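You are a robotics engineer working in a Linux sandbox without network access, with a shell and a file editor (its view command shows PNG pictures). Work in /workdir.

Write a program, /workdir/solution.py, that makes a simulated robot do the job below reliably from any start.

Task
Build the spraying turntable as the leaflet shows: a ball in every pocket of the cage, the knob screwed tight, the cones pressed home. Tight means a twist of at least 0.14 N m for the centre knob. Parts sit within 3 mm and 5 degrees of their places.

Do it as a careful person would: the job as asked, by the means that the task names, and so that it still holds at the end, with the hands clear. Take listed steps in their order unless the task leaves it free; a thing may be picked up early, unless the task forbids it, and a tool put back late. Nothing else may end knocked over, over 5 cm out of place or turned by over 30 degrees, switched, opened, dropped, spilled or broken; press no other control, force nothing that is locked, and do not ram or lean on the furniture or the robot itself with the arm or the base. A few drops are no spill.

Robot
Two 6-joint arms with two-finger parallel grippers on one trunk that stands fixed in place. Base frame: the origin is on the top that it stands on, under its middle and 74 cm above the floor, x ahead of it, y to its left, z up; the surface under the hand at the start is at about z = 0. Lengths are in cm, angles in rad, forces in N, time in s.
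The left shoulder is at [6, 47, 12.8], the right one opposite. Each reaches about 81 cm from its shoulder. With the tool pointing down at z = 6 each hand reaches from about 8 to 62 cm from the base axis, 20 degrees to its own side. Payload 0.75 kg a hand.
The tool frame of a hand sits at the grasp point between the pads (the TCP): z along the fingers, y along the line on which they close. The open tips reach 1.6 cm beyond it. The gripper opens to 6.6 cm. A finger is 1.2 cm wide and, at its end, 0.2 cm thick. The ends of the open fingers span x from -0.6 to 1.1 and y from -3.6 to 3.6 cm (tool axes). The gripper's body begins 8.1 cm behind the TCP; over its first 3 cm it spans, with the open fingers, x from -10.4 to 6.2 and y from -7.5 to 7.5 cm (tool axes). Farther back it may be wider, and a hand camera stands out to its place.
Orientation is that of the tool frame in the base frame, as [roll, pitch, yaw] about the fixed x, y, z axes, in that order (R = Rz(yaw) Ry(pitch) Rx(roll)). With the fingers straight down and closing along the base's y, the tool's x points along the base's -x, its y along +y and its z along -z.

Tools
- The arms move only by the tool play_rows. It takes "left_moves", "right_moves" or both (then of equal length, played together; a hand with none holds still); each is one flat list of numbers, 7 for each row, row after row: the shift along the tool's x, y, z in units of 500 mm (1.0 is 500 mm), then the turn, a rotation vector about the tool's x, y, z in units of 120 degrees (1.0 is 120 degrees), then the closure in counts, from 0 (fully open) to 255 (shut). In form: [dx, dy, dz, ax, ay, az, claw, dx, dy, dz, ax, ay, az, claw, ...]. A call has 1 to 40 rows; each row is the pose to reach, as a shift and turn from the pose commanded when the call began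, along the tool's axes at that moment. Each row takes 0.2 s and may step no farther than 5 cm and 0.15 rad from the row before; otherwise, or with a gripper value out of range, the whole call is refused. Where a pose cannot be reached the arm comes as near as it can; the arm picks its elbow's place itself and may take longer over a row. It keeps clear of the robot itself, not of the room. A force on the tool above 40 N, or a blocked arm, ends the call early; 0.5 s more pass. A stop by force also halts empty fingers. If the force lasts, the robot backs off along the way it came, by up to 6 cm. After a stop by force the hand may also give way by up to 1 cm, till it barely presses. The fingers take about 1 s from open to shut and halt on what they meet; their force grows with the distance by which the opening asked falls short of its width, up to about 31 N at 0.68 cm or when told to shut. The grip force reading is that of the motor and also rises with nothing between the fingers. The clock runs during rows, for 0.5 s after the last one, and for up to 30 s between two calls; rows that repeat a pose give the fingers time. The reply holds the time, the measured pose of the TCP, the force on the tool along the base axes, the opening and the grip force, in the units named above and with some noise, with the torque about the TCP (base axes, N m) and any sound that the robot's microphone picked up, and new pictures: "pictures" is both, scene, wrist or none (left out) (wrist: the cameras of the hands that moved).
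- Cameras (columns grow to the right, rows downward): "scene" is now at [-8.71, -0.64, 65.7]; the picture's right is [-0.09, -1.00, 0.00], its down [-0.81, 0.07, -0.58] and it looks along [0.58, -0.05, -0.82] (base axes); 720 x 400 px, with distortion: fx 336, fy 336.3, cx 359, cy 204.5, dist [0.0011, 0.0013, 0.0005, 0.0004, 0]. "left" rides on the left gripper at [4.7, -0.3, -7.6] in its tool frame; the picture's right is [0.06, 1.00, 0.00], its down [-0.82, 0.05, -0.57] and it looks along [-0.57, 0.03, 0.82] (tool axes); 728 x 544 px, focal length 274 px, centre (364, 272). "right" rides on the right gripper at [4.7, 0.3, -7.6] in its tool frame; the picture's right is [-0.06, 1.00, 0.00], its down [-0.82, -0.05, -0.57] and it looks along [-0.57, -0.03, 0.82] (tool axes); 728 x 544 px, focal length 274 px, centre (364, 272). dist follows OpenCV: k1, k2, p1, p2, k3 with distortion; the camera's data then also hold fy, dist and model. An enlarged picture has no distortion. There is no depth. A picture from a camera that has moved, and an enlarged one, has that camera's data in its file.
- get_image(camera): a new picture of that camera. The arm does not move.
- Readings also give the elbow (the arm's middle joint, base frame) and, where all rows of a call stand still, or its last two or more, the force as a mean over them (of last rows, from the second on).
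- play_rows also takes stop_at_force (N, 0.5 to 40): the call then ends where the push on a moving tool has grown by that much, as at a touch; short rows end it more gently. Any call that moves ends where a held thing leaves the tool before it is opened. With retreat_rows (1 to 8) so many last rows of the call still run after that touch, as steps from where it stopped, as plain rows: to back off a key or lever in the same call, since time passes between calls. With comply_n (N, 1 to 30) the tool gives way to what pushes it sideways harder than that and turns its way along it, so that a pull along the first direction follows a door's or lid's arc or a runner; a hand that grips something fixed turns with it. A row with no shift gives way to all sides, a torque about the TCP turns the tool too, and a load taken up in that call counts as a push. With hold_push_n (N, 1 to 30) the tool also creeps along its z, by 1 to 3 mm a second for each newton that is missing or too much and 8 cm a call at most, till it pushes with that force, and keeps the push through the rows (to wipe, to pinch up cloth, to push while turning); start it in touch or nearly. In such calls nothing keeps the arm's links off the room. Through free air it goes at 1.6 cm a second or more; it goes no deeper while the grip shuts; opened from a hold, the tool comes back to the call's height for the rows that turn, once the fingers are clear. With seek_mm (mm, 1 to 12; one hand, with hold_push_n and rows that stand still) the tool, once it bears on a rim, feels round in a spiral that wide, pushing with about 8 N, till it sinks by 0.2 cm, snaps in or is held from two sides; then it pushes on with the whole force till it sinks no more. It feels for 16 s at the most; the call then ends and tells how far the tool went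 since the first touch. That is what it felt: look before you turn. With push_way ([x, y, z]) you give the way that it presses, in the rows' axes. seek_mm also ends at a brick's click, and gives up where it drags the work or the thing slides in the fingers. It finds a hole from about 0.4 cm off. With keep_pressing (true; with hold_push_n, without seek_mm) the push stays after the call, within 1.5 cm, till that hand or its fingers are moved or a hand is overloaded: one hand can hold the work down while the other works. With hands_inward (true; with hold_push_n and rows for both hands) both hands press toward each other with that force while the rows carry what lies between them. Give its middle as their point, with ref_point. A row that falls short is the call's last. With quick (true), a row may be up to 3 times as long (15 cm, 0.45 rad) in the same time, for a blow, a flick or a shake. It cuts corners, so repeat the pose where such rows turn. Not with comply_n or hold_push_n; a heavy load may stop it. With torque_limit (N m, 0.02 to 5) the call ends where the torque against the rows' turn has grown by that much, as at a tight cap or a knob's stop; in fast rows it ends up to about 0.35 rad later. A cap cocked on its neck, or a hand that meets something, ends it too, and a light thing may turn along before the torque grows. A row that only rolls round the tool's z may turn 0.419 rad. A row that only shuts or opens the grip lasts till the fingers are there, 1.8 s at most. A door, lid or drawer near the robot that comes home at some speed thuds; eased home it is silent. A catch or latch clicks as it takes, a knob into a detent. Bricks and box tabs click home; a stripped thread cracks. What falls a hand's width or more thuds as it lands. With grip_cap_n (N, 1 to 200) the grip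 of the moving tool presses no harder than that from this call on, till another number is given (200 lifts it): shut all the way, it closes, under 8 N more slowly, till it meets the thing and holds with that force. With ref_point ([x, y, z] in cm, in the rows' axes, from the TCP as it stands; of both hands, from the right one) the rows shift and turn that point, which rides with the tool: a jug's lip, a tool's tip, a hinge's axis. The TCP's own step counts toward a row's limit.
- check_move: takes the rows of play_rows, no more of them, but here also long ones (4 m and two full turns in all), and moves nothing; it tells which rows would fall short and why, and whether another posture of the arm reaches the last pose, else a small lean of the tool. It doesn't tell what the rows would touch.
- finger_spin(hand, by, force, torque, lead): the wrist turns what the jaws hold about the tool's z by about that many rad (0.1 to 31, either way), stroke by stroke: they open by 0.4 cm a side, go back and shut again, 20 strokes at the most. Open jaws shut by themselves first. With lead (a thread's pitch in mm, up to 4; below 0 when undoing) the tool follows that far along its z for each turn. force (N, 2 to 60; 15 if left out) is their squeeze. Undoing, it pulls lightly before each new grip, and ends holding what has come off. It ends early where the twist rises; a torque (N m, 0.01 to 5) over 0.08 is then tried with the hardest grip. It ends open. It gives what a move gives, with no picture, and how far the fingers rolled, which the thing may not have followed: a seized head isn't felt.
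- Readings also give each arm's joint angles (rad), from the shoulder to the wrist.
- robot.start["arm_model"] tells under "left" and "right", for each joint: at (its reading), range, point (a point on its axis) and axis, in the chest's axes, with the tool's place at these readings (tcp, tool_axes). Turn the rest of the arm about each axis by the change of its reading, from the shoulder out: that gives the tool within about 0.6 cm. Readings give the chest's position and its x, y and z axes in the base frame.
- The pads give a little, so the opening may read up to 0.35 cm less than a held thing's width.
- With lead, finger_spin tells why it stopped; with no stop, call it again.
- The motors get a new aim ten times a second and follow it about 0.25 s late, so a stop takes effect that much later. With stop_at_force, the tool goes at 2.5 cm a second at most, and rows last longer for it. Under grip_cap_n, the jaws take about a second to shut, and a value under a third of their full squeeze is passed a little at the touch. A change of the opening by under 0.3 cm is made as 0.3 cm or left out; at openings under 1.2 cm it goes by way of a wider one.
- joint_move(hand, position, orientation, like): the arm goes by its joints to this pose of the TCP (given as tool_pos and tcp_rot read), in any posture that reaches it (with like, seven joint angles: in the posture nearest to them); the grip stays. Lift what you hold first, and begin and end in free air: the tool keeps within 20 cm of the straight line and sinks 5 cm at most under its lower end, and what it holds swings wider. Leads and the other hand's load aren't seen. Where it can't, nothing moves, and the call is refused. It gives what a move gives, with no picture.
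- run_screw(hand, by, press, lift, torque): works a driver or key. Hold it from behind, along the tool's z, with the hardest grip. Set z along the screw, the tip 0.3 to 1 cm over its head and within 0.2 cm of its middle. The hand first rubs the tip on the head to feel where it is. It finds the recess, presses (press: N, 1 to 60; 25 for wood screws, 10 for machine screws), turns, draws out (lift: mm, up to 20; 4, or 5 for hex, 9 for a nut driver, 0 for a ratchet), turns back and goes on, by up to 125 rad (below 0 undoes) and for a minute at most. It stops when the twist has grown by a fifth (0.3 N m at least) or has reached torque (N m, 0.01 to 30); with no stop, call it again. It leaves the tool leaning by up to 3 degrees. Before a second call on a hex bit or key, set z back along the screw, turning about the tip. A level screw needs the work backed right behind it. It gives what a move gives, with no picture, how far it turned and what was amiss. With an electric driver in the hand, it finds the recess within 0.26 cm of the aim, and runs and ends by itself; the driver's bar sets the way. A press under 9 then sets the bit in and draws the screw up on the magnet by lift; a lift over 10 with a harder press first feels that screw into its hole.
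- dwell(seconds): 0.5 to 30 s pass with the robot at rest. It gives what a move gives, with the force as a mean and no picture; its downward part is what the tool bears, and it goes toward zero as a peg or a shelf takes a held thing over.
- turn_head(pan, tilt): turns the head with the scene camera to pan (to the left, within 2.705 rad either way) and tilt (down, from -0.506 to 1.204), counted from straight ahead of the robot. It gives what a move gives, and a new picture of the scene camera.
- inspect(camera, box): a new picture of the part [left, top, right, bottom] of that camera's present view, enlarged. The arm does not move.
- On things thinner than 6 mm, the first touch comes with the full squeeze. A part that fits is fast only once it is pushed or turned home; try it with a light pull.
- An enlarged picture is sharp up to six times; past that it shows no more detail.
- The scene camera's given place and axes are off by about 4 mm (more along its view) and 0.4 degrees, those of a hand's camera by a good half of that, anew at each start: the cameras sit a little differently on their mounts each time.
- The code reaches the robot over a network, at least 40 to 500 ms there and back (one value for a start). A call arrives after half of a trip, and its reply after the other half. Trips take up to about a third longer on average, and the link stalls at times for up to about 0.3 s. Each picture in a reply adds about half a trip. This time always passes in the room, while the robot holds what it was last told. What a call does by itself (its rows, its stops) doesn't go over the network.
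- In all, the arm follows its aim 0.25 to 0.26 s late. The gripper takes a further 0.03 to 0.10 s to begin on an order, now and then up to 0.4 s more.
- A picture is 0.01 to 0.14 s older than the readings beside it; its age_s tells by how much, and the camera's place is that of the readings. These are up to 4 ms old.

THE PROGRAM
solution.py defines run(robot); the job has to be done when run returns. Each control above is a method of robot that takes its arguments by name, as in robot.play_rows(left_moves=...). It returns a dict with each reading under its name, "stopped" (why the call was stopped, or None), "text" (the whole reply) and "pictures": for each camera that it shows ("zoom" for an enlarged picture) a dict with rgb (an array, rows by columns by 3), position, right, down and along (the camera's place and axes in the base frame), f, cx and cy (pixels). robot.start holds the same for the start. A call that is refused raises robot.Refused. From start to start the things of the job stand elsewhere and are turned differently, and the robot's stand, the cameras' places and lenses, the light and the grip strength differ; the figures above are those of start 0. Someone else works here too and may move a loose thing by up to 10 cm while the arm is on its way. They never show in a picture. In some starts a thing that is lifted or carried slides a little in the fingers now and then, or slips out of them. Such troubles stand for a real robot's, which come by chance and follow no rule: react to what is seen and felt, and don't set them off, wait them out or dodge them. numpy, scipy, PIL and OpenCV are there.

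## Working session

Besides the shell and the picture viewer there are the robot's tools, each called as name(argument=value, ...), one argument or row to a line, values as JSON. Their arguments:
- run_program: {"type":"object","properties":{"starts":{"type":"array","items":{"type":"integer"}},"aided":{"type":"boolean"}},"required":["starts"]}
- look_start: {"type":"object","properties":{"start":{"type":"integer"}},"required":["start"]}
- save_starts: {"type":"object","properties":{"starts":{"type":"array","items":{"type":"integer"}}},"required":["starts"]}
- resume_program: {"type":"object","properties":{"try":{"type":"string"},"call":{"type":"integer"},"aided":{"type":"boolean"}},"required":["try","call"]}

Start 0 reads:
clock: 0.0
left_tool_pos: [36.9, 19.44, 21.38]
left_tcp_rot: [3.131, -0.01, 3.138]
left_ft_force: [-0.1, -0.2, 0.7]
left_moment: [0.04, 0.05, 0.03]
left_width: 6.6
left_grasp_force: 0.0
left_joint angles: [0.73, 0.197, 0.0, 1.365, 0.0, 1.595, 0.724]
left_elbow: [14.69, 39.19, 41.09]
right_tool_pos: [33.42, -11.23, 24.51]
right_tcp_rot: [-3.129, -0.012, -3.136]
right_ft_force: [-0.8, 0.0, 0.2]
right_moment: [-0.02, 0.01, -0.02]
right_width: 6.6
right_grasp_force: 0.0
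right_joint angles: [0.915, 0.353, 0.0, 1.031, 0.003, 1.775, 0.909]
right_elbow: [15.7, -34.39, 38.9]
chest position: [-0.02, -0.0, 12.8]
chest axes: [[1.0, 0.0004, 0.0], [-0.0004, 1.0, 0.0], [0.0, 0.0, 1.0]]
head pan, tilt: [-0.087, 0.955]
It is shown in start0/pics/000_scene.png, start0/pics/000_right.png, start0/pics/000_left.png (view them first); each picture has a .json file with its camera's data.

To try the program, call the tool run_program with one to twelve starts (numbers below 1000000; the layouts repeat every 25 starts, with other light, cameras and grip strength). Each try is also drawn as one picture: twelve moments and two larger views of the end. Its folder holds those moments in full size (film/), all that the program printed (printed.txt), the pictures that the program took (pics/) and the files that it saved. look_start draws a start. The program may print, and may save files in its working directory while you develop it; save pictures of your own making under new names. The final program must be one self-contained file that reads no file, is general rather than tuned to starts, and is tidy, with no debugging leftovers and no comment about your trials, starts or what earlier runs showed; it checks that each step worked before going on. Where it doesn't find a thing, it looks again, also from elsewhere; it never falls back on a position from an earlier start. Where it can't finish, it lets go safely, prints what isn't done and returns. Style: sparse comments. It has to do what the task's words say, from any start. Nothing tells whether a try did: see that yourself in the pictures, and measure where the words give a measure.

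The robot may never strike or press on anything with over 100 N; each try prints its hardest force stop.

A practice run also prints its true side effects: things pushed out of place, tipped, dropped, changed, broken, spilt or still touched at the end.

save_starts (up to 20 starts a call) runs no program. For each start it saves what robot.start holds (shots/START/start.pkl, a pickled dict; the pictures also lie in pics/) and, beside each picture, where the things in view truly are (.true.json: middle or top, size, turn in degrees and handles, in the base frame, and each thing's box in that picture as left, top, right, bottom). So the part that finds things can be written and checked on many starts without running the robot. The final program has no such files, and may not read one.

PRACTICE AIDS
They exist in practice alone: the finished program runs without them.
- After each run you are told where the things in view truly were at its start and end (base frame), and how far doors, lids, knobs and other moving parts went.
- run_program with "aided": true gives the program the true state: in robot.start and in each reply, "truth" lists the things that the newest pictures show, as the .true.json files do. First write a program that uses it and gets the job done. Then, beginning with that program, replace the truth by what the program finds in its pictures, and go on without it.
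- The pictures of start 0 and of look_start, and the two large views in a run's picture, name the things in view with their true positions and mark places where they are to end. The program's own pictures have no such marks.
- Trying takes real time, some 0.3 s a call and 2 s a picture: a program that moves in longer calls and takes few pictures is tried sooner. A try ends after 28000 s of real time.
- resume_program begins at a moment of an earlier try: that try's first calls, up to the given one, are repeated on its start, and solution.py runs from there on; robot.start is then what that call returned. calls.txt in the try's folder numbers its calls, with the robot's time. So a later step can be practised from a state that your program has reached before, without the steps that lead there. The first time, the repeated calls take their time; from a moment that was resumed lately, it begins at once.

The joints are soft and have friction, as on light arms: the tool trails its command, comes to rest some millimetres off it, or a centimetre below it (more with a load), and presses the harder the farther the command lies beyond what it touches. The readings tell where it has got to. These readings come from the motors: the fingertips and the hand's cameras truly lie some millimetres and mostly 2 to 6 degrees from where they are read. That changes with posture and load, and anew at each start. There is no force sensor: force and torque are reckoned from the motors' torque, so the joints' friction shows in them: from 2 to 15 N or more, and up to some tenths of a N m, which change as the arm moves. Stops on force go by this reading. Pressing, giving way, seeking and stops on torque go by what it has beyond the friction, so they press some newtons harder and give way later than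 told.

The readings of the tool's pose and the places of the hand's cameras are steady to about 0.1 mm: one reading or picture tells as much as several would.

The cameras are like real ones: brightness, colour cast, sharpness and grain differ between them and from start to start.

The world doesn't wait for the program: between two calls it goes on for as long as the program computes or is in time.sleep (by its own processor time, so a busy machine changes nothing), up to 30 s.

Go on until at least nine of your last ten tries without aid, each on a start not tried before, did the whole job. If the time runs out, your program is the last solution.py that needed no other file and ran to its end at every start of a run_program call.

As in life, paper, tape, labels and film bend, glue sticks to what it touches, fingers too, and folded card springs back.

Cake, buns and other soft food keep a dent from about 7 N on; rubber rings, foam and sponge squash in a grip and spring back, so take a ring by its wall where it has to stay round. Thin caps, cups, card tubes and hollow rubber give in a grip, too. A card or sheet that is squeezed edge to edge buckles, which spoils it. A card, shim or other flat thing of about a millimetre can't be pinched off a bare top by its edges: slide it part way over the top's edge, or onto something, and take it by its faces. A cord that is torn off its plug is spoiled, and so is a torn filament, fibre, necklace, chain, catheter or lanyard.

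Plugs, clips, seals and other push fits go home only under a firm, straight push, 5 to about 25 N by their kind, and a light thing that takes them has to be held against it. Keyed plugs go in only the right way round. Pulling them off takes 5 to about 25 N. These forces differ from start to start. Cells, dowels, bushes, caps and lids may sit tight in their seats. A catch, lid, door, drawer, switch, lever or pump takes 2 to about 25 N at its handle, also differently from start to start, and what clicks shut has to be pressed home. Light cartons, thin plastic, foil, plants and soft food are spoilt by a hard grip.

```bash
cd /workdir && ls -laR . | head -50 && cat start0/pics/*.json && nproc && free -g && python3 -c "import cv2,scipy,numpy;print(cv2.__version__,scipy.__version__,numpy.__version__)"
```

```text
.:
total 16
drwxr-xr-x  4 agent agent 4096 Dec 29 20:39 .
drwxr-xr-x 22 root  root  4096 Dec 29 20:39 ..
drwxr-xr-x  2 agent agent 4096 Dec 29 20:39 pics
drwxr-xr-x  3 agent agent 4096 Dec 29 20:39 start0

./pics:
total 8
drwxr-xr-x 2 agent agent 4096 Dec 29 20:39 .
drwxr-xr-x 4 agent agent 4096 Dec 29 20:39 ..

./start0:
total 12
drwxr-xr-x 3 agent agent 4096 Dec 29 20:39 .
drwxr-xr-x 4 agent agent 4096 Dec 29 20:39 ..
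drwxr-xr-x 2 agent agent 4096 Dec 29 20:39 pics

./start0/pics:
total 1404
drwxr-xr-x 2 agent agent   4096 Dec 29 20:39 .
drwxr-xr-x 3 agent agent   4096 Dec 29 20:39 ..
-rw-r--r-- 1 agent agent    191 Jan  1  1970 000_left.json
-rw-r--r-- 1 agent agent 521671 Jan  1  1970 000_left.png
-rw-r--r-- 1 agent agent    196 Jan  1  1970 000_right.json
-rw-r--r-- 1 agent agent 472654 Jan  1  1970 000_right.png
-rw-r--r-- 1 agent agent    272 Jan  1  1970 000_scene.json
-rw-r--r-- 1 agent agent 415194 Jan  1  1970 000_scene.png
{"position": [32.22, 19.09, 29.0], "right": [-0.0569, 0.9984, 0.0095], "down": [0.823, 0.0414, 0.5664], "along": [0.565, 0.0401, -0.824], "f": 273.7, "cx": 364.0, "cy": 272.0, "age_s": 0.031}{"position": [28.8, -10.96, 32.17], "right": [0.0534, 0.9985, -0.0139], "down": [0.8243, -0.0362, 0.565], "along": [0.5637, -0.0416, -0.8249], "f": 273.7, "cx": 364.0, "cy": 272.0, "age_s": 0.042}{"position": [-8.71, -0.64, 65.7], "right": [-0.0867, -0.9962, 0.0], "down": [-0.8127, 0.0707, -0.5784], "along": [0.5762, -0.0501, -0.8157], "f": 336.0, "cx": 359.0, "cy": 204.5, "fy": 336.3, "dist": [0.0011, 0.0013, 0.0005, 0.0004, 0], "model": "radial", "age_s": 0.037}2
               total        used        free      shared  buff/cache   available
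Mem:               3           0           3           0           0           3
Swap:              0           0           0
4.12.0 1.16.1 2.3.5
```

View /workdir/start0/pics/000_scene.png

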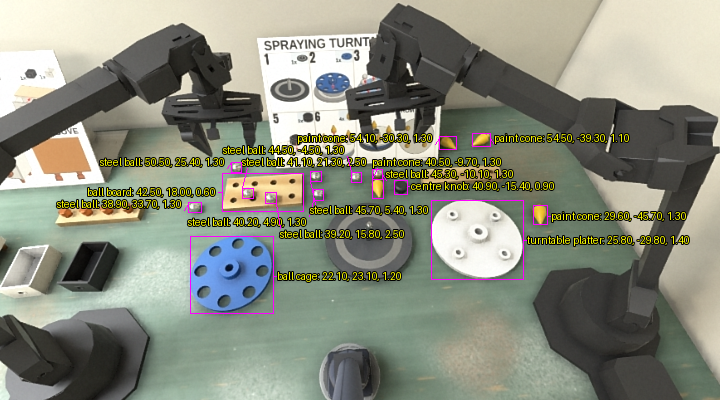

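View /workdir/start0/pics/000_right.png

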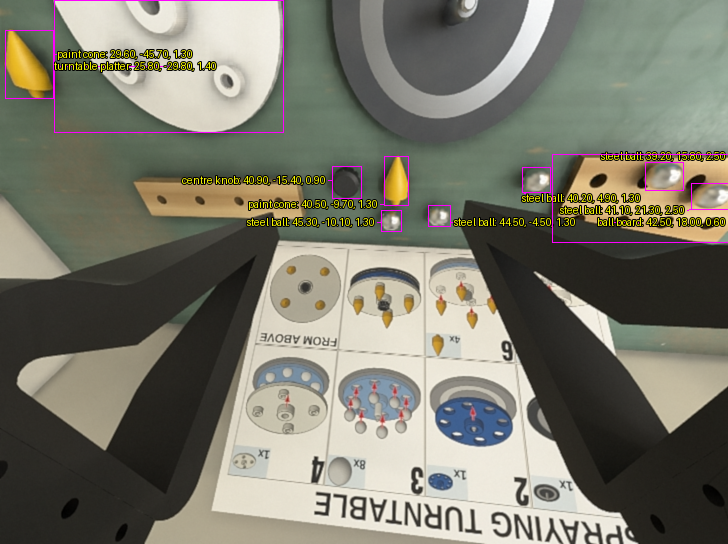

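View /workdir/start0/pics/000_left.png

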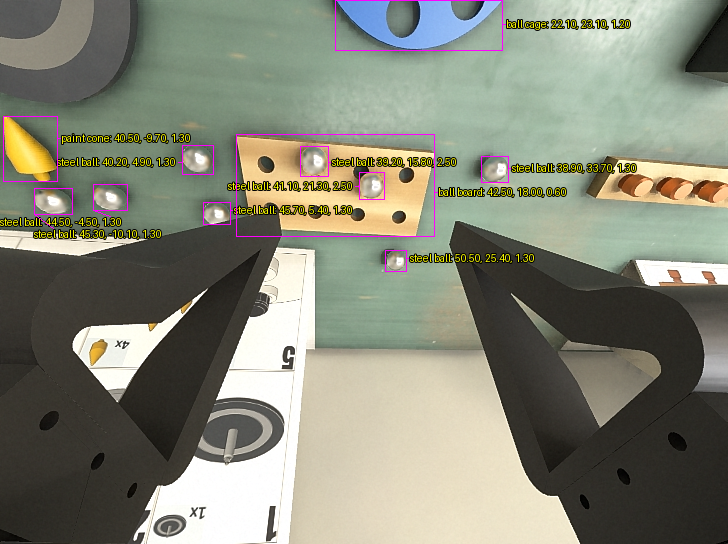

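save_starts(
  starts=[0,1,2,3,4,5,6,7,8,9,10,11],
)

```text
shots/0: start.pkl, pics/000_scene.true.json, pics/000_right.true.json, pics/000_left.true.json
shots/1: start.pkl, pics/000_scene.true.json, pics/000_right.true.json, pics/000_left.true.json
shots/2: start.pkl, pics/000_scene.true.json, pics/000_right.true.json, pics/000_left.true.json
shots/3: start.pkl, pics/000_scene.true.json, pics/000_right.true.json, pics/000_left.true.json
shots/4: start.pkl, pics/000_scene.true.json, pics/000_right.true.json, pics/000_left.true.json
shots/5: start.pkl, pics/000_scene.true.json, pics/000_right.true.json, pics/000_left.true.json
shots/6: start.pkl, pics/000_scene.true.json, pics/000_right.true.json, pics/000_left.true.json
shots/7: start.pkl, pics/000_scene.true.json, pics/000_right.true.json, pics/000_left.true.json
shots/8: start.pkl, pics/000_scene.true.json, pics/000_right.true.json, pics/000_left.true.json
shots/9: start.pkl, pics/000_scene.true.json, pics/000_right.true.json, pics/000_left.true.json
shots/10: start.pkl, pics/000_scene.true.json, pics/000_right.true.json, pics/000_left.true.json
shots/11: start.pkl, pics/000_scene.true.json, pics/000_right.true.json, pics/000_left.true.json
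```

```bash
cd /workdir && ls shots/0 shots/0/pics && cat shots/0/pics/000_scene.true.json && python3 -c "
import pickle
s=pickle.load(open('shots/0/start.pkl','rb'))
for k,v in s.items():
    if k=='pictures':
        for c,p in v.items(): print(c,{a:(b if a!='rgb' else b.shape) for a,b in p.items()})
    else: print(k,':',v)
"
```

```text
shots/0:
pics
start.pkl

shots/0/pics:
000_left.json
000_left.png
000_left.true.json
000_right.json
000_right.png
000_right.true.json
000_scene.json
000_scene.png
000_scene.true.json
{"time_s": 0.0, "things": [{"name": "ball cage", "centre": [22.1, 23.1, 1.2], "size": [16.6, 16.6, 2.4], "yaw": 130.0, "tilt": 0, "foot_top_z": [0.0, 2.4], "box": [190, 236, 273, 313]}, {"name": "turntable platter", "centre": [25.8, -29.8, 1.4], "size": [19.6, 19.6, 2.7], "yaw": 83.0, "tilt": 0, "foot_top_z": [0.0, 2.7], "box": [431, 200, 523, 279]}, {"name": "steel ball", "centre": [40.2, 4.9, 1.3], "size": [2.5, 2.5, 2.5], "yaw": 44.0, "tilt": 0, "foot_top_z": [0.0, 2.5], "box": [313, 189, 323, 200]}, {"name": "steel ball", "centre": [41.1, 21.3, 2.5], "size": [2.5, 2.5, 2.5], "yaw": 71.0, "tilt": 1, "foot_top_z": [1.2, 3.7], "box": [242, 188, 253, 198]}, {"name": "steel ball", "centre": [44.5, -4.5, 1.3], "size": [2.5, 2.5, 2.5], "yaw": -66.0, "tilt": 0, "foot_top_z": [0.0, 2.5], "box": [351, 172, 361, 182]}, {"name": "steel ball", "centre": [45.7, 5.4, 1.3], "size": [2.5, 2.5, 2.5], "yaw": 63.0, "tilt": 0, "foot_top_z": [0.0, 2.5], "box": [310, 171, 321, 181]}, {"name": "steel ball", "centre": [50.5, 25.4, 1.3], "size": [2.5, 2.5, 2.5], "yaw": -48.0, "tilt": 0, "foot_top_z": [0.0, 2.5], "box": [231, 162, 241, 172]}, {"name": "steel ball", "centre": [38.9, 33.7, 1.3], "size": [2.5, 2.5, 2.5], "yaw": -18.0, "tilt": 0, "foot_top_z": [0.0, 2.5], "box":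 [188, 202, 201, 212]}, {"name": "steel ball", "centre": [45.3, -10.1, 1.3], "size": [2.5, 2.5, 2.5], "yaw": 172.0, "tilt": 0, "foot_top_z": [0.0, 2.5], "box": [372, 169, 382, 179]}, {"name": "steel ball", "centre": [39.2, 15.8, 2.5], "size": [2.5, 2.5, 2.5], "yaw": 9.0, "tilt": 0, "foot_top_z": [1.2, 3.7], "box": [265, 192, 276, 203]}, {"name": "centre knob", "centre": [40.9, -15.4, 0.9], "size": [3.2, 3.1, 1.8], "yaw": -12.0, "tilt": 0, "foot_top_z": [0.0, 1.8], "box": [394, 180, 407, 194]}, {"name": "paint cone", "centre": [54.1, -30.3, 1.3], "size": [2.6, 2.6, 5.3], "yaw": -144.0, "tilt": 90, "foot_top_z": [0.0, 2.6], "box": [439, 136, 456, 149]}, {"name": "paint cone", "centre": [29.6, -45.7, 1.3], "size": [2.6, 2.6, 5.3], "yaw": 162.0, "tilt": 90, "foot_top_z": [0.0, 2.6], "box": [533, 205, 547, 224]}, {"name": "paint cone", "centre": [40.5, -9.7, 1.3], "size": [2.6, 2.6, 5.3], "yaw": -180.0, "tilt": 90, "foot_top_z": [0.0, 2.6], "box": [372, 179, 383, 198]}, {"name": "paint cone", "centre": [54.5, -39.3, 1.1], "size": [2.6, 2.6, 5.3], "yaw": 110.0, "tilt": 112, "foot_top_z": [-1.1, 3.4], "box": [472, 133, 490, 146]}, {"name": "ball board", "centre": [42.5, 18.0, 0.6], "size": [18.5, 9.2, 1.2], "yaw": -90.0, "tilt": 0, "foot_top_z": [0.0, 1.2], "box": [222, 173, 303, 211]}]}stopped : None
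text : clock: 0.0
left_tool_pos: [36.9, 19.44, 21.38]
left_tcp_rot: [3.131, -0.01, 3.138]
left_ft_force: [-0.1, -0.2, 0.7]
left_moment: [0.04, 0.05, 0.03]
left_width: 6.6
left_grasp_force: 0.0
left_joint angles: [0.73, 0.197, 0.0, 1.365, 0.0, 1.595, 0.724]
left_elbow: [14.69, 39.19, 41.09]
right_tool_pos: [33.42, -11.23, 24.51]
right_tcp_rot: [-3.129, -0.012, -3.136]
right_ft_force: [-0.8, 0.0, 0.2]
right_moment: [-0.02, 0.01, -0.02]
right_width: 6.6
right_grasp_force: 0.0
right_joint angles: [0.915, 0.353, 0.0, 1.031, 0.003, 1.775, 0.909]
right_elbow: [15.7, -34.39, 38.9]
chest position: [-0.02, -0.0, 12.8]
chest axes: [[1.0, 0.0004, 0.0], [-0.0004, 1.0, 0.0], [0.0, 0.0, 1.0]]
head pan, tilt: [-0.087, 0.955]
clock : 0.0
left_tool_pos : [36.9, 19.44, 21.38]
left_tcp_rot : [3.131, -0.01, 3.138]
left_ft_force : [-0.1, -0.2, 0.7]
left_moment : [0.04, 0.05, 0.03]
left_width : 6.6
left_grasp_force : 0.0
left_joint angles : [0.73, 0.197, 0.0, 1.365, 0.0, 1.595, 0.724]
left_elbow : [14.69, 39.19, 41.09]
right_tool_pos : [33.42, -11.23, 24.51]
right_tcp_rot : [-3.129, -0.012, -3.136]
right_ft_force : [-0.8, 0.0, 0.2]
right_moment : [-0.02, 0.01, -0.02]
right_width : 6.6
right_grasp_force : 0.0
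right_joint angles : [0.915, 0.353, 0.0, 1.031, 0.003, 1.775, 0.909]
right_elbow : [15.7, -34.39, 38.9]
chest position : [-0.02, -0.0, 12.8]
chest axes : [[1.0, 0.0004, 0.0], [-0.0004, 1.0, 0.0], [0.0, 0.0, 1.0]]
head pan, tilt : [-0.087, 0.955]
scene {'position': array([-8.71, -0.64, 65.7 ]), 'right': array([-0.0867, -0.9962,  0.    ]), 'down': array([-0.8127,  0.0707, -0.5784]), 'along': array([ 0.5762, -0.0501, -0.8157]), 'f': 336.0, 'cx': 359.0, 'cy': 204.5, 'fy': 336.3, 'dist': array([0.0011, 0.0013, 0.0005, 0.0004, 0.    ]), 'model': 'radial', 'age_s': 0.037, 'rgb': (400, 720, 3)}
right {'position': array([ 28.8 , -10.96,  32.17]), 'right': array([ 0.0534,  0.9985, -0.0139]), 'down': array([ 0.8243, -0.0362,  0.565 ]), 'along': array([ 0.5637, -0.0416, -0.8249]), 'f': 273.7, 'cx': 364.0, 'cy': 272.0, 'age_s': 0.042, 'rgb': (544, 728, 3)}
left {'position': array([32.22, 19.09, 29.  ]), 'right': array([-0.0569,  0.9984,  0.0095]), 'down': array([0.823 , 0.0414, 0.5664]), 'along': array([ 0.565 ,  0.0401, -0.824 ]), 'f': 273.7, 'cx': 364.0, 'cy': 272.0, 'age_s': 0.031, 'rgb': (544, 728, 3)}
arm_model : {'left': {'at': [0.72885, 0.1974, 0.0, 1.36432, 0.0, 1.59541, 0.72361], 'range': [[-3.05433, 3.05433], [-1.81514, 1.22173], [0.0, 0.0], [0.03491, 3.10669], [-3.05433, 3.05433], [-1.8326, 2.19911], [-3.05433, 3.05433]], 'point': [[6.0, 47.0, -4.8], [6.0, 47.0, 0.0], [6.0, 47.0, 0.0], [14.74, 39.19, 28.25], [29.66, 25.87, 28.43], [37.12, 19.21, 28.53], [37.0, 19.32, 18.05]], 'axis': [[0.0, 0.0, -1.0], [0.666, 0.746, 0.0], [0.0, 0.0, 0.0], [0.666, 0.746, 0.0], [-0.7459, 0.666, -0.0091], [0.666, 0.746, 0.0], [0.0116, -0.0103, 0.9999]], 'slides': [False, False, False, False, False, False, False], 'tcp': [36.9, 19.42, 8.55], 'tool_axes': [[-0.9999, 0.0044, 0.0108], [0.0045, 0.9999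, 0.0103], [-0.0108, 0.0103, -0.9999]]}, 'right': {'at': [0.91525, 0.35186, 0.0, 1.03219, 0.00349, 1.77517, 0.90984], 'range': [[-3.05433, 3.05433], [-1.81514, 1.22173], [0.0, 0.0], [0.03491, 3.10669], [-3.05433, 3.05433], [-1.8326, 2.19911], [-3.05433, 3.05433]], 'point': [[6.0, -47.0, -4.8], [6.0, -47.0, 0.0], [6.0, -47.0, 0.0], [15.71, -34.37, 26.11], [27.69, -18.8, 29.83], [33.68, -11.01, 31.69], [33.54, -11.13, 21.21]], 'axis': [[0.0, 0.0, 1.0], [-0.7927, 0.6096, 0.0], [0.0, 0.0, 0.0], [-0.7927, 0.6096, 0.0], [0.599, 0.7789, 0.1857], [-0.7931, 0.6091, 0.0034], [-0.0134, -0.0119, -0.9998]], 'slides': [False, False, False, False, False, False, False], 'tcp': [33.42, -11.24, 11.71], 'tool_axes': [[-0.9999, -0.0051, 0.0127], [-0.0052, 0.9999, -0.0118], [-0.0126, -0.0118, -0.9999]]}}
```

save_starts(
  starts=[12,13,14,15,16,17,18,19,20,21,22,23,24],
)

```text
shots/12: start.pkl, pics/000_scene.true.json, pics/000_right.true.json, pics/000_left.true.json
shots/13: start.pkl, pics/000_scene.true.json, pics/000_right.true.json, pics/000_left.true.json
shots/14: start.pkl, pics/000_scene.true.json, pics/000_right.true.json, pics/000_left.true.json
shots/15: start.pkl, pics/000_scene.true.json, pics/000_right.true.json, pics/000_left.true.json
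shots/16: start.pkl, pics/000_scene.true.json, pics/000_right.true.json, pics/000_left.true.json
shots/17: start.pkl, pics/000_scene.true.json, pics/000_right.true.json, pics/000_left.true.json
shots/18: start.pkl, pics/000_scene.true.json, pics/000_right.true.json, pics/000_left.true.json
shots/19: start.pkl, pics/000_scene.true.json, pics/000_right.true.json, pics/000_left.true.json
shots/20: start.pkl, pics/000_scene.true.json, pics/000_right.true.json, pics/000_left.true.json
shots/21: start.pkl, pics/000_scene.true.json, pics/000_right.true.json, pics/000_left.true.json
shots/22: start.pkl, pics/000_scene.true.json, pics/000_right.true.json, pics/000_left.true.json
shots/23: start.pkl, pics/000_scene.true.json, pics/000_right.true.json, pics/000_left.true.json
shots/24: start.pkl, pics/000_scene.true.json, pics/000_right.true.json, pics/000_left.true.json
```

```bash
cd /workdir && mkdir -p dev && cat > dev/mont.py <<'E'
import sys,cv2,numpy as np
def mont(files,cols,out,scale=1):
    ims=[cv2.imread(f) if isinstance(f,str) else f for f in files]
    if scale!=1: ims=[cv2.resize(i,None,fx=scale,fy=scale,interpolation=cv2.INTER_AREA if scale<1 else cv2.INTER_CUBIC) for i in ims]
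    h=max(i.shape[0] for i in ims);w=max(i.shape[1] for i in ims)
    rows=(len(ims)+cols-1)//cols
    M=np.zeros((rows*h,cols*w,3),np.uint8)
    for k,i in enumerate(ims):
        M[k//cols*h:k//cols*h+i.shape[0],k%cols*w:k%cols*w+i.shape[1]]=i
    cv2.imwrite(out,M)
if __name__=='__main__':
    mont(sys.argv[4:],int(sys.argv[2]),sys.argv[1],float(sys.argv[3]))
E
python3 dev/mont.py dev/m1.png 2 1 shots/{1,2,3,4,5,6}/pics/000_scene.png; python3 dev/mont.py dev/m2.png 2 1 shots/{7,8,9,10,11,12}/pics/000_scene.png;python3 dev/mont.py dev/m3.png 2 1 shots/{13,14,15,16,17,18}/pics/000_scene.png; python3 dev/mont.py dev/m4.png 2 1 shots/{19,20,21,22,23,24}/pics/000_scene.png
python3 - <<'E'
import json
for s in range(25):
    th={}
    for c in ['scene','left','right']:
        for t in json.load(open(f'shots/{s}/pics/000_{c}.true.json'))['things']:
            th[(t['name'],tuple(t['centre']))]=t
    print('---',s)
    for n in sorted(set(k[0] for k in th)):
        L=[t for k,t in th.items() if k[0]==n]
        print(' ',n,L[0]['size'],' '.join(f"({t['centre'][0]:.0f},{t['centre'][1]:.0f},{t['centre'][2]}"+(f";t{t['tilt']}" if n!='steel ball' and t['tilt'] else '')+")" for t in L))
E
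```

```text
--- 0
  ball board [18.5, 9.2, 1.2] (42,18,0.6)
  ball cage [16.6, 16.6, 2.4] (22,23,1.2)
  centre knob [3.2, 3.1, 1.8] (41,-15,0.9)
  paint cone [2.6, 2.6, 5.3] (54,-30,1.3;t90) (30,-46,1.3;t90) (40,-10,1.3;t90) (54,-39,1.1;t112)
  steel ball [2.5, 2.5, 2.5] (40,5,1.3) (41,21,2.5) (44,-4,1.3) (46,5,1.3) (50,25,1.3) (39,34,1.3) (45,-10,1.3) (39,16,2.5)
  turntable platter [19.6, 19.6, 2.7] (26,-30,1.4)
--- 1
  ball cage [16.6, 16.6, 2.4] (16,12,1.2)
  centre knob [3.2, 3.1, 1.8] (62,-37,0.9)
  paint cone [2.6, 2.6, 5.3] (44,0,1.3;t90) (51,-3,1.3;t90) (45,-22,1.3;t90) (49,-53,1.1;t112)
  steel ball [2.5, 2.5, 2.5] (49,4,2.5) (51,14,2.5) (49,-12,1.3) (60,22,1.3) (35,9,1.3) (34,22,1.3) (32,4,1.3) (32,17,1.3)
  turntable base [19.0, 19.0, 7.6] (32,-11,3.8)
  turntable platter [19.6, 19.6, 2.7] (28,-48,1.4)
--- 2
  ball board [18.5, 9.2, 1.2] (48,13,0.6)
  ball cage [16.6, 16.6, 2.4] (26,17,1.2)
  centre knob [3.2, 3.1, 1.8] (29,-27,0.9)
  paint cone [2.6, 2.6, 5.3] (47,-24,3.3) (16,-20,1.3;t90) (49,-7,1.3;t90)
  steel ball [2.5, 2.5, 2.5] (51,31,1.3) (45,-1,1.3) (40,2,1.3) (38,26,1.3) (51,-1,1.3) (47,7,2.5) (55,21,1.3) (48,-15,1.3)
  turntable base [19.0, 19.0, 7.6] (32,-11,3.8)
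  turntable platter [19.6, 19.6, 2.7] (28,-47,1.4)
--- 3
  ball cage [16.6, 16.6, 2.4] (28,23,1.2)
  centre knob [3.2, 3.1, 1.8] (46,-12,0.9)
  paint cone [2.6, 2.6, 5.3] (42,-24,1.3;t90) (40,-32,1.3;t90) (55,-26,1.3;t90) (65,-32,1.1;t112)
  steel ball [2.5, 2.5, 2.5] (47,28,2.2) (54,25,1.3) (33,38,1.3) (45,13,2.5) (43,38,1.3) (51,38,1.3) (63,30,1.3) (49,3,1.3)
  turntable base [19.0, 19.0, 7.6] (32,-1,3.8)
  turntable platter [19.6, 19.6, 2.7] (23,-30,1.4)
--- 4
  ball board [18.5, 9.2, 1.2] (42,8,0.6)
  ball cage [16.6, 16.6, 2.4] (18,12,1.2)
  centre knob [3.2, 3.1, 1.8] (40,-7,0.9)
  paint cone [2.6, 2.6, 5.3] (44,-27,1.3;t90) (41,-19,1.3;t90) (52,-41,1.3;t90) (20,-30,1.1;t112)
  steel ball [2.5, 2.5, 2.5] (48,20,1.3) (33,9,1.3) (44,27,1.3) (23,0,1.3) (45,-13,1.3) (39,5,2.2) (30,25,1.3) (50,13,1.3)
  turntable platter [19.6, 19.6, 2.7] (27,-49,1.4)
--- 5
  ball cage [16.6, 16.6, 2.4] (25,30,1.2)
  centre knob [3.2, 3.1, 1.8] (48,-10,0.9)
  paint cone [2.6, 2.6, 5.3] (46,-3,1.3;t90) (42,-30,1.3;t90) (54,-31,1.3;t90) (58,-41,1.1;t112)
  steel ball [2.5, 2.5, 2.5] (50,16,2.2) (49,24,2.5) (58,31,1.3) (56,26,1.3) (42,-14,1.3) (40,41,1.3) (45,6,1.3) (50,8,1.3)
  turntable base [19.0, 19.0, 7.6] (32,-1,3.8)
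  turntable platter [19.6, 19.6, 2.7] (26,-26,1.4)
--- 6
  ball cage [16.6, 16.6, 2.4] (12,24,1.2)
  centre knob [3.2, 3.1, 1.8] (49,-11,0.9)
  copper knob [2.0, 2.0, 3.1] (44,53,2.2)
  paint cone [2.6, 2.6, 5.3] (61,-28,1.3;t90) (50,4,1.3;t90) (53,-31,1.1;t112)
  steel ball [2.5, 2.5, 2.5] (56,25,1.3) (40,38,1.3) (46,11,1.3) (45,27,2.5) (48,38,1.3) (30,17,1.3) (37,12,1.3) (46,-1,1.3)
  turntable base [19.0, 19.0, 7.6] (32,-1,3.8)
  turntable platter [19.6, 19.6, 2.7] (32,-23,1.4)
--- 7
  ball board [18.5, 9.2, 1.2] (48,23,0.6)
  ball cage [16.6, 16.6, 2.4] (17,22,1.2)
  centre knob [3.2, 3.1, 1.8] (49,-3,0.9)
  paint cone [2.6, 2.6, 5.3] (48,-11,1.3;t90) (50,-22,3.3) (54,-44,1.3;t90)
  steel ball [2.5, 2.5, 2.5] (45,30,2.2) (33,40,1.3) (36,13,1.3) (48,3,1.3) (60,34,1.3) (38,33,1.3) (56,29,1.3) (48,9,1.3)
  turntable base [19.0, 19.0, 7.6] (32,-1,3.8)
  turntable platter [19.6, 19.6, 2.7] (30,-31,1.4)
--- 8
  ball cage [16.6, 16.6, 2.4] (28,23,1.2)
  centre knob [3.2, 3.1, 1.8] (45,-15,0.9)
  paint cone [2.6, 2.6, 5.3] (46,-6,1.3;t90) (47,-29,3.3) (46,-34,3.3) (56,-36,1.3;t90)
  steel ball [2.5, 2.5, 2.5] (57,41,1.3) (30,40,1.3) (45,6,1.3) (35,42,1.3) (40,12,1.3) (41,22,1.3) (44,39,1.3) (58,34,1.3)
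  turntable base [19.0, 19.0, 7.6] (32,-1,3.8)
  turntable platter [19.6, 19.6, 2.7] (27,-29,1.4)
--- 9
  ball cage [16.6, 16.6, 2.4] (26,30,1.2)
  centre knob [3.2, 3.1, 1.8] (40,-14,0.9)
  paint cone [2.6, 2.6, 5.3] (40,-30,1.3;t90) (47,-9,1.3;t90) (62,-37,1.3;t90) (63,-29,1.1;t112)
  steel ball [2.5, 2.5, 2.5] (39,18,1.3) (51,25,2.5) (60,28,1.3) (48,9,1.3) (46,2,1.3) (16,10,1.3) (44,36,1.3) (55,33,1.3)
  turntable base [19.0, 19.0, 7.6] (32,-1,3.8)
  turntable platter [19.6, 19.6, 2.7] (20,-28,1.4)
--- 10
  ball cage [16.6, 16.6, 2.4] (26,26,1.2)
  centre knob [3.2, 3.1, 1.8] (47,3,0.9)
  paint cone [2.6, 2.6, 5.3] (36,-25,1.3;t90) (47,-20,3.3) (37,-46,1.3;t90) (56,-28,1.3;t90)
  steel ball [2.5, 2.5, 2.5] (59,24,1.3) (54,29,1.3) (49,41,1.3) (64,25,1.3) (41,37,1.3) (47,26,2.5) (44,18,2.5) (48,10,1.3)
  turntable base [19.0, 19.0, 7.6] (32,-1,3.8)
  turntable platter [19.6, 19.6, 2.7] (20,-24,1.4)
--- 11
  ball cage [16.6, 16.6, 2.4] (24,30,1.2)
  centre knob [3.2, 3.1, 1.8] (50,9,0.9)
  copper knob [2.0, 2.0, 3.1] (44,53,2.2)
  paint cone [2.6, 2.6, 5.3] (48,-8,1.3;t90) (56,-31,1.3;t90) (48,-0,1.3;t90) (38,-33,1.1;t112)
  steel ball [2.5, 2.5, 2.5] (40,26,1.3) (52,26,2.5) (57,31,1.3) (34,15,1.3) (44,43,1.3) (45,37,1.3) (44,22,2.5) (39,33,1.3)
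  turntable platter [19.6, 19.6, 2.7] (20,-27,1.4)
--- 12
  ball cage [16.6, 16.6, 2.4] (18,22,1.2)
  centre knob [3.2, 3.1, 1.8] (43,2,0.9)
  paint cone [2.6, 2.6, 5.3] (43,-12,1.3;t90) (44,-6,1.3;t90) (62,-29,1.1;t112) (33,-16,1.1;t112)
  steel ball [2.5, 2.5, 2.5] (40,25,2.2) (55,39,1.3) (44,8,1.3) (27,37,1.3) (31,22,1.3) (39,16,2.5) (54,33,1.3) (43,36,1.3)
  turntable base [19.0, 19.0, 7.6] (27,-1,3.8)
  turntable platter [19.6, 19.6, 2.7] (25,-38,1.4)
--- 13
  ball cage [16.6, 16.6, 2.4] (22,25,1.2)
  centre knob [3.2, 3.1, 1.8] (49,-2,0.9)
  paint cone [2.6, 2.6, 5.3] (41,-21,1.3;t90) (61,-30,1.3;t90) (40,-34,1.3;t90) (56,-37,1.1;t112)
  steel ball [2.5, 2.5, 2.5] (45,15,2.5) (45,42,1.3) (38,28,1.3) (46,37,1.3) (61,26,1.3) (36,35,1.3) (54,38,1.3) (45,-11,1.3)
  turntable base [19.0, 19.0, 7.6] (32,-1,3.8)
  turntable platter [19.6, 19.6, 2.7] (24,-31,1.4)
--- 14
  ball cage [16.6, 16.6, 2.4] (25,18,1.2)
  centre knob [3.2, 3.1, 1.8] (50,-3,0.9)
  paint cone [2.6, 2.6, 5.3] (55,-41,1.3;t90) (22,-27,1.3;t90) (48,-12,1.1;t112) (44,-54,1.1;t112)
  steel ball [2.5, 2.5, 2.5] (35,18,1.3) (57,14,1.3) (48,5,2.5) (42,32,1.3) (59,24,1.3) (52,19,2.5) (41,38,1.3) (37,3,1.3)
  turntable base [19.0, 19.0, 7.6] (32,-11,3.8)
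  turntable platter [19.6, 19.6, 2.7] (28,-43,1.4)
--- 15
  ball cage [16.6, 16.6, 2.4] (26,28,1.2)
  centre knob [3.2, 3.1, 1.8] (64,-25,0.9)
  cone block [20.0, 4.4, 1.6] (45,-27,0.8)
  paint cone [2.6, 2.6, 5.3] (44,-20,3.3) (48,-3,1.3;t90) (55,-24,1.3;t90) (66,-33,1.3;t90)
  steel ball [2.5, 2.5, 2.5] (47,35,1.3) (51,11,1.3) (47,19,2.5) (46,11,1.3) (58,32,1.3) (49,-13,1.3) (49,3,1.3)
  turntable base [19.0, 19.0, 7.6] (32,-1,3.8)
  turntable platter [19.6, 19.6, 2.7] (24,-29,1.4)
--- 16
  ball board [18.5, 9.2, 1.2] (48,13,0.6)
  ball cage [16.6, 16.6, 2.4] (13,18,1.2)
  centre knob [3.2, 3.1, 1.8] (46,-20,0.9)
  paint cone [2.6, 2.6, 5.3] (56,-36,1.3;t90) (51,-21,1.3;t90)
  steel ball [2.5, 2.5, 2.5] (19,-0,1.3) (32,20,1.3) (55,17,1.3) (49,-10,1.3) (47,33,1.3) (46,-2,1.3) (46,-14,1.3) (32,14,1.3)
  turntable base [19.0, 19.0, 7.6] (32,-11,3.8)
  turntable leaflet [42.0, 19.3, 26.5] (64,-11,13.3)
  turntable platter [19.6, 19.6, 2.7] (32,-37,1.4)
--- 17
  ball cage [16.6, 16.6, 2.4] (18,25,1.2)
  centre knob [3.2, 3.1, 1.8] (60,-28,0.9)
  paint cone [2.6, 2.6, 5.3] (46,-4,1.3;t90) (48,2,1.3;t90) (41,-44,1.3;t90) (40,-32,1.1;t112)
  steel ball [2.5, 2.5, 2.5] (48,37,1.3) (50,21,2.2) (59,27,1.3) (36,16,1.3) (27,21,1.3) (34,28,1.3) (47,27,2.5) (57,37,1.3)
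  turntable base [19.0, 19.0, 7.6] (32,-1,3.8)
  turntable platter [19.6, 19.6, 2.7] (22,-26,1.4)
--- 18
  ball cage [16.6, 16.6, 2.4] (24,10,1.2)
  centre knob [3.2, 3.1, 1.8] (51,-50,0.9)
  paint cone [2.6, 2.6, 5.3] (49,-2,1.3;t90) (62,-48,1.3;t90) (42,-30,1.3;t90) (46,-56,1.1;t112)
  steel ball [2.5, 2.5, 2.5] (33,24,1.3) (56,27,1.3) (63,22,1.3) (48,5,2.5) (60,15,1.3) (38,22,1.3) (52,21,2.5) (37,3,1.3)
  turntable base [19.0, 19.0, 7.6] (32,-11,3.8)
  turntable platter [19.6, 19.6, 2.7] (28,-49,1.4)
--- 19
  ball cage [16.6, 16.6, 2.4] (23,22,1.2)
  centre knob [3.2, 3.1, 1.8] (47,6,0.9)
  paint cone [2.6, 2.6, 5.3] (65,-35,1.3;t90) (40,-30,1.3;t90) (44,-41,1.3;t90) (55,-31,1.1;t112)
  steel ball [2.5, 2.5, 2.5] (62,28,1.3) (41,24,2.5) (53,38,1.3) (38,44,1.3) (47,37,1.3) (46,21,2.2) (40,-17,1.3) (48,-8,1.3)
  turntable base [19.0, 19.0, 7.6] (32,-1,3.8)
  turntable platter [19.6, 19.6, 2.7] (20,-28,1.4)
--- 20
  ball board [18.5, 9.2, 1.2] (47,20,0.6)
  ball cage [16.6, 16.6, 2.4] (20,29,1.2)
  centre knob [3.2, 3.1, 1.8] (46,-12,0.9)
  paint cone [2.6, 2.6, 5.3] (39,-27,1.3;t90) (41,-20,1.3;t90)
  steel ball [2.5, 2.5, 2.5] (53,40,1.3) (35,20,1.3) (55,24,1.3) (47,20,2.5) (49,15,2.5) (60,35,1.3) (50,-5,1.3) (41,38,1.3)
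  turntable base [19.0, 19.0, 7.6] (32,-1,3.8)
  turntable leaflet [42.0, 19.3, 26.5] (64,-1,13.3)
  turntable platter [19.6, 19.6, 2.7] (19,-26,1.4)
--- 21
  ball cage [16.6, 16.6, 2.4] (19,8,1.2)
  centre knob [3.2, 3.1, 1.8] (15,-34,0.9)
  paint cone [2.6, 2.6, 5.3] (48,-22,1.3;t90) (48,-28,1.3;t90) (38,-68,1.3;t90) (58,-57,1.1;t112)
  steel ball [2.5, 2.5, 2.5] (49,-12,1.3) (31,-8,1.3) (41,-5,1.3) (57,7,1.3) (40,20,1.3) (38,14,1.3) (45,-16,1.3) (46,8,2.5)
  turntable base [19.0, 19.0, 7.6] (32,-21,3.8)
  turntable platter [19.6, 19.6, 2.7] (34,-53,1.4)
--- 22
  ball board [18.5, 9.2, 1.2] (48,23,0.6)
  ball cage [16.6, 16.6, 2.4] (20,25,1.2)
  centre knob [3.2, 3.1, 1.8] (48,9,0.9)
  paint cone [2.6, 2.6, 5.3] (37,-24,1.3;t90) (47,2,1.3;t90) (56,-28,1.1;t112)
  steel ball [2.5, 2.5, 2.5] (48,40,1.3) (22,40,1.3) (44,-4,1.3) (50,21,2.2) (58,25,1.3) (67,25,1.3) (33,31,1.3) (59,36,1.3)
  turntable base [19.0, 19.0, 7.6] (32,-1,3.8)
  turntable platter [19.6, 19.6, 2.7] (20,-25,1.4)
--- 23
  ball board [18.5, 9.2, 1.2] (48,23,0.6)
  ball cage [16.6, 16.6, 2.4] (14,25,1.2)
  paint cone [2.6, 2.6, 5.3] (49,1,1.3;t90) (58,-28,1.3;t90) (46,-41,1.1;t112)
  steel ball [2.5, 2.5, 2.5] (36,14,1.3) (56,36,1.3) (47,8,1.3) (31,31,1.3) (39,43,1.3) (45,31,2.5) (62,24,1.3) (45,-7,1.3)
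  turntable base [19.0, 19.0, 7.6] (32,-1,3.8)
  turntable leaflet [42.0, 19.3, 26.5] (64,-1,13.3)
  turntable platter [19.6, 19.6, 2.7] (24,-34,1.4)
--- 24
  ball cage [16.6, 16.6, 2.4] (22,25,1.2)
  centre knob [3.2, 3.1, 1.8] (50,-2,0.9)
  paint cone [2.6, 2.6, 5.3] (48,-11,1.3;t90) (42,-24,3.3) (17,-7,1.3;t90) (63,-28,1.3;t90)
  steel ball [2.5, 2.5, 2.5] (49,5,1.3) (56,25,1.3) (46,28,2.5) (63,27,1.3) (51,21,2.5) (31,40,1.3) (49,14,2.5) (62,34,1.3)
  turntable base [19.0, 19.0, 7.6] (32,-1,3.8)
  turntable platter [19.6, 19.6, 2.7] (25,-35,1.4)
```

View /workdir/dev/m1.png

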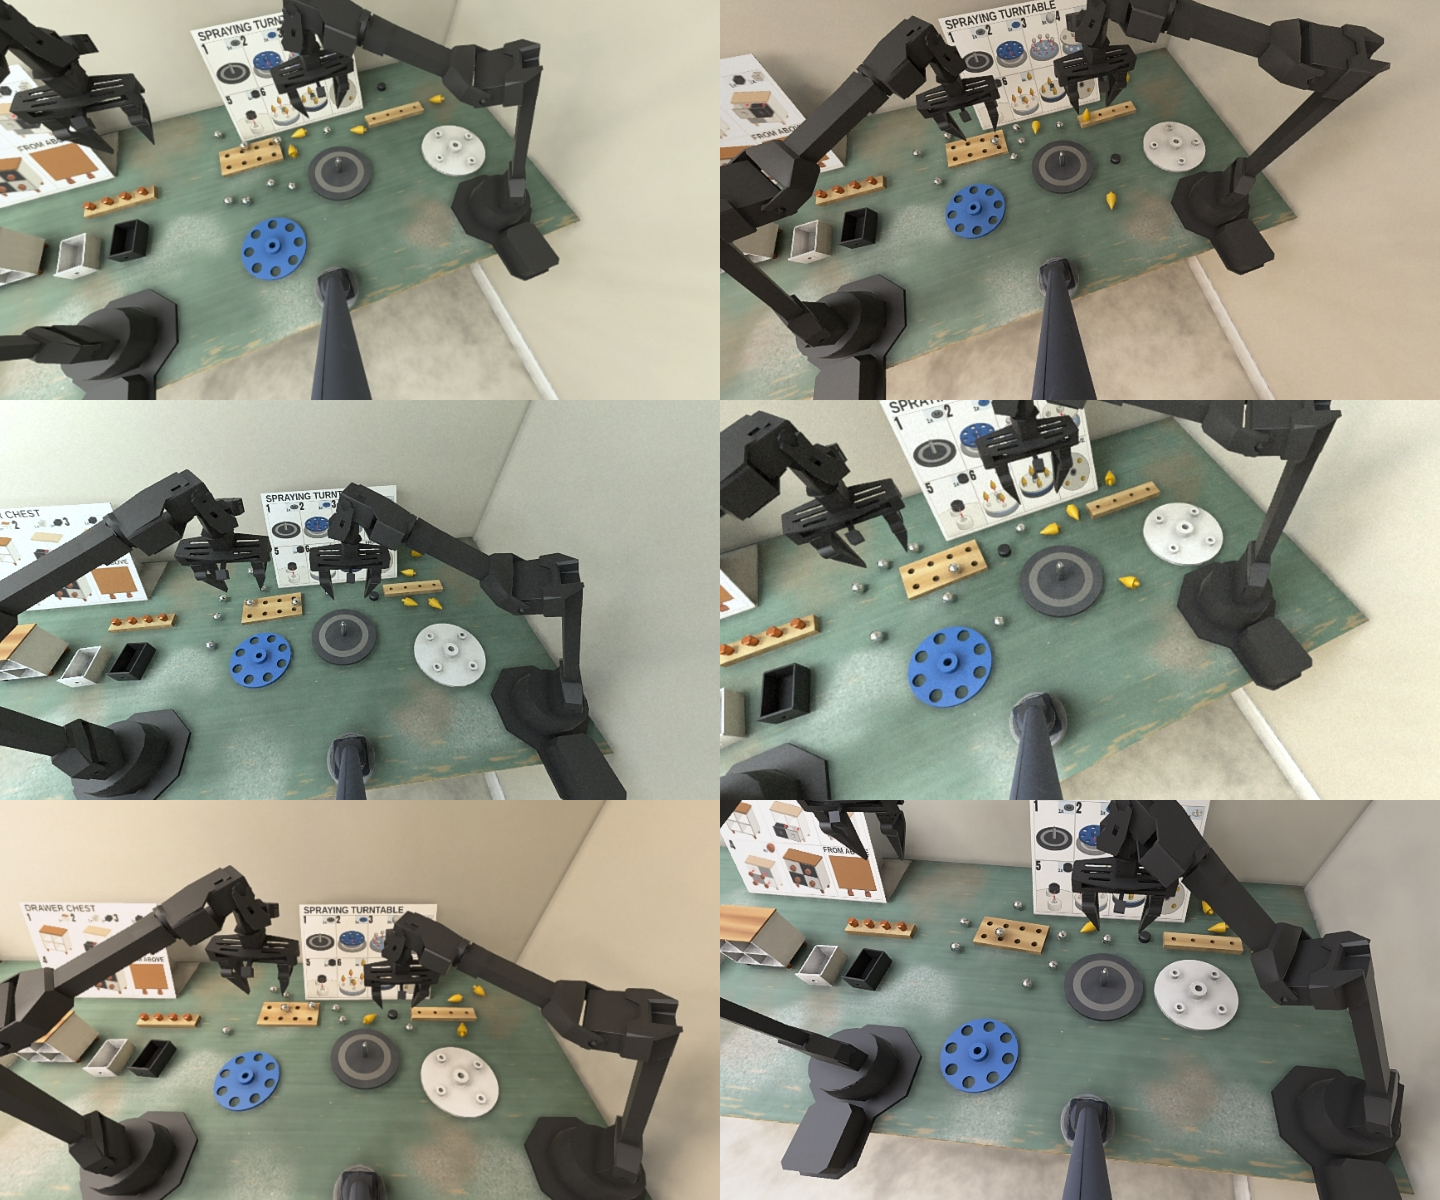

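View /workdir/dev/m2.png

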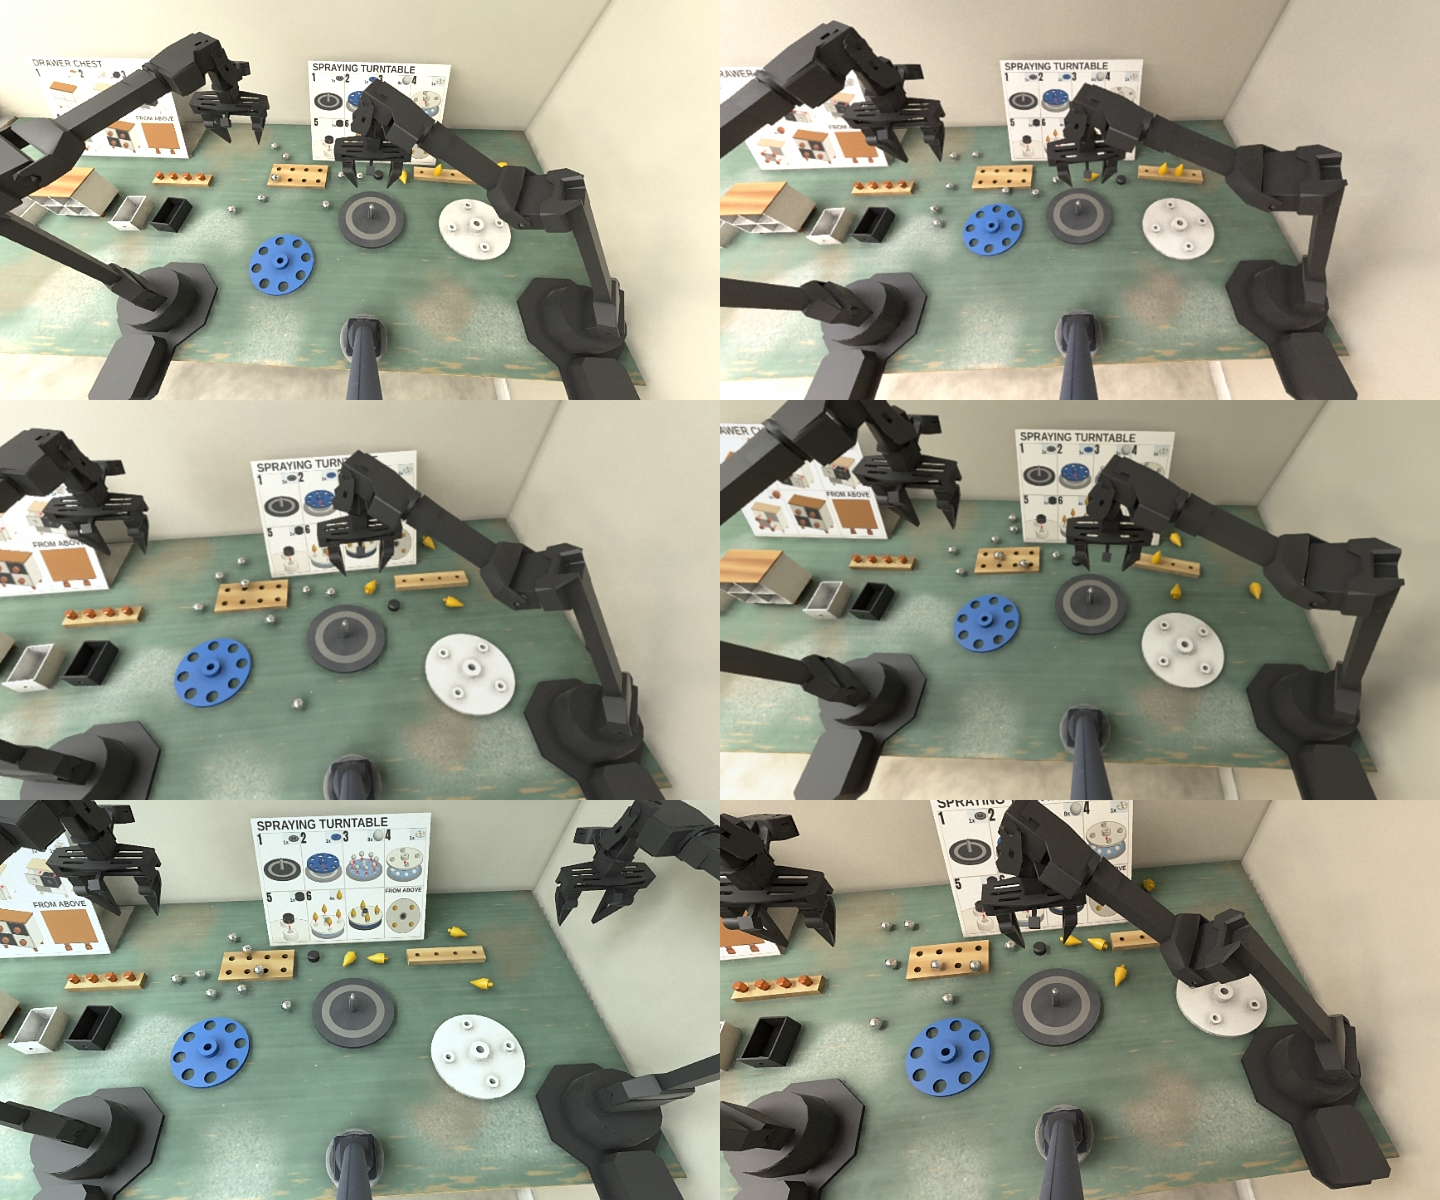

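```bash
cd /workdir && cat > solution.py <<'E'
import numpy as np, cv2, os, sys, time
from scipy.spatial.transform import Rotation as Rot

def run(robot):
    print(os.getcwd(), os.listdir('.'), sys.version, os.cpu_count())
    print([m for m in dir(robot) if not m.startswith('_')])
    s = robot.start
    print(s.keys())
    print(s.get('truth'))
    r = robot.inspect(camera='scene', box=[245, 10, 435, 150])
    print(r['text']); print({k:(v if k!='rgb' else v.shape) for k,v in r['pictures']['zoom'].items()})
    for b in ([250,40,345,95],[340,40,435,95],[250,90,345,145],[340,90,435,145],[300,170,410,255],[160,210,260,295],[420,205,535,305],[295,140,400,175],[400,120,505,195],[165,130,300,210]):
        r = robot.inspect(camera='scene', box=b)
        print(b, r['pictures']['zoom']['rgb'].shape, r['pictures']['zoom']['f'])
    r = robot.turn_head(pan=0.0, tilt=0.9)
    print(r['text'])
    print(r.keys())
E
```

```text
(no output)
```

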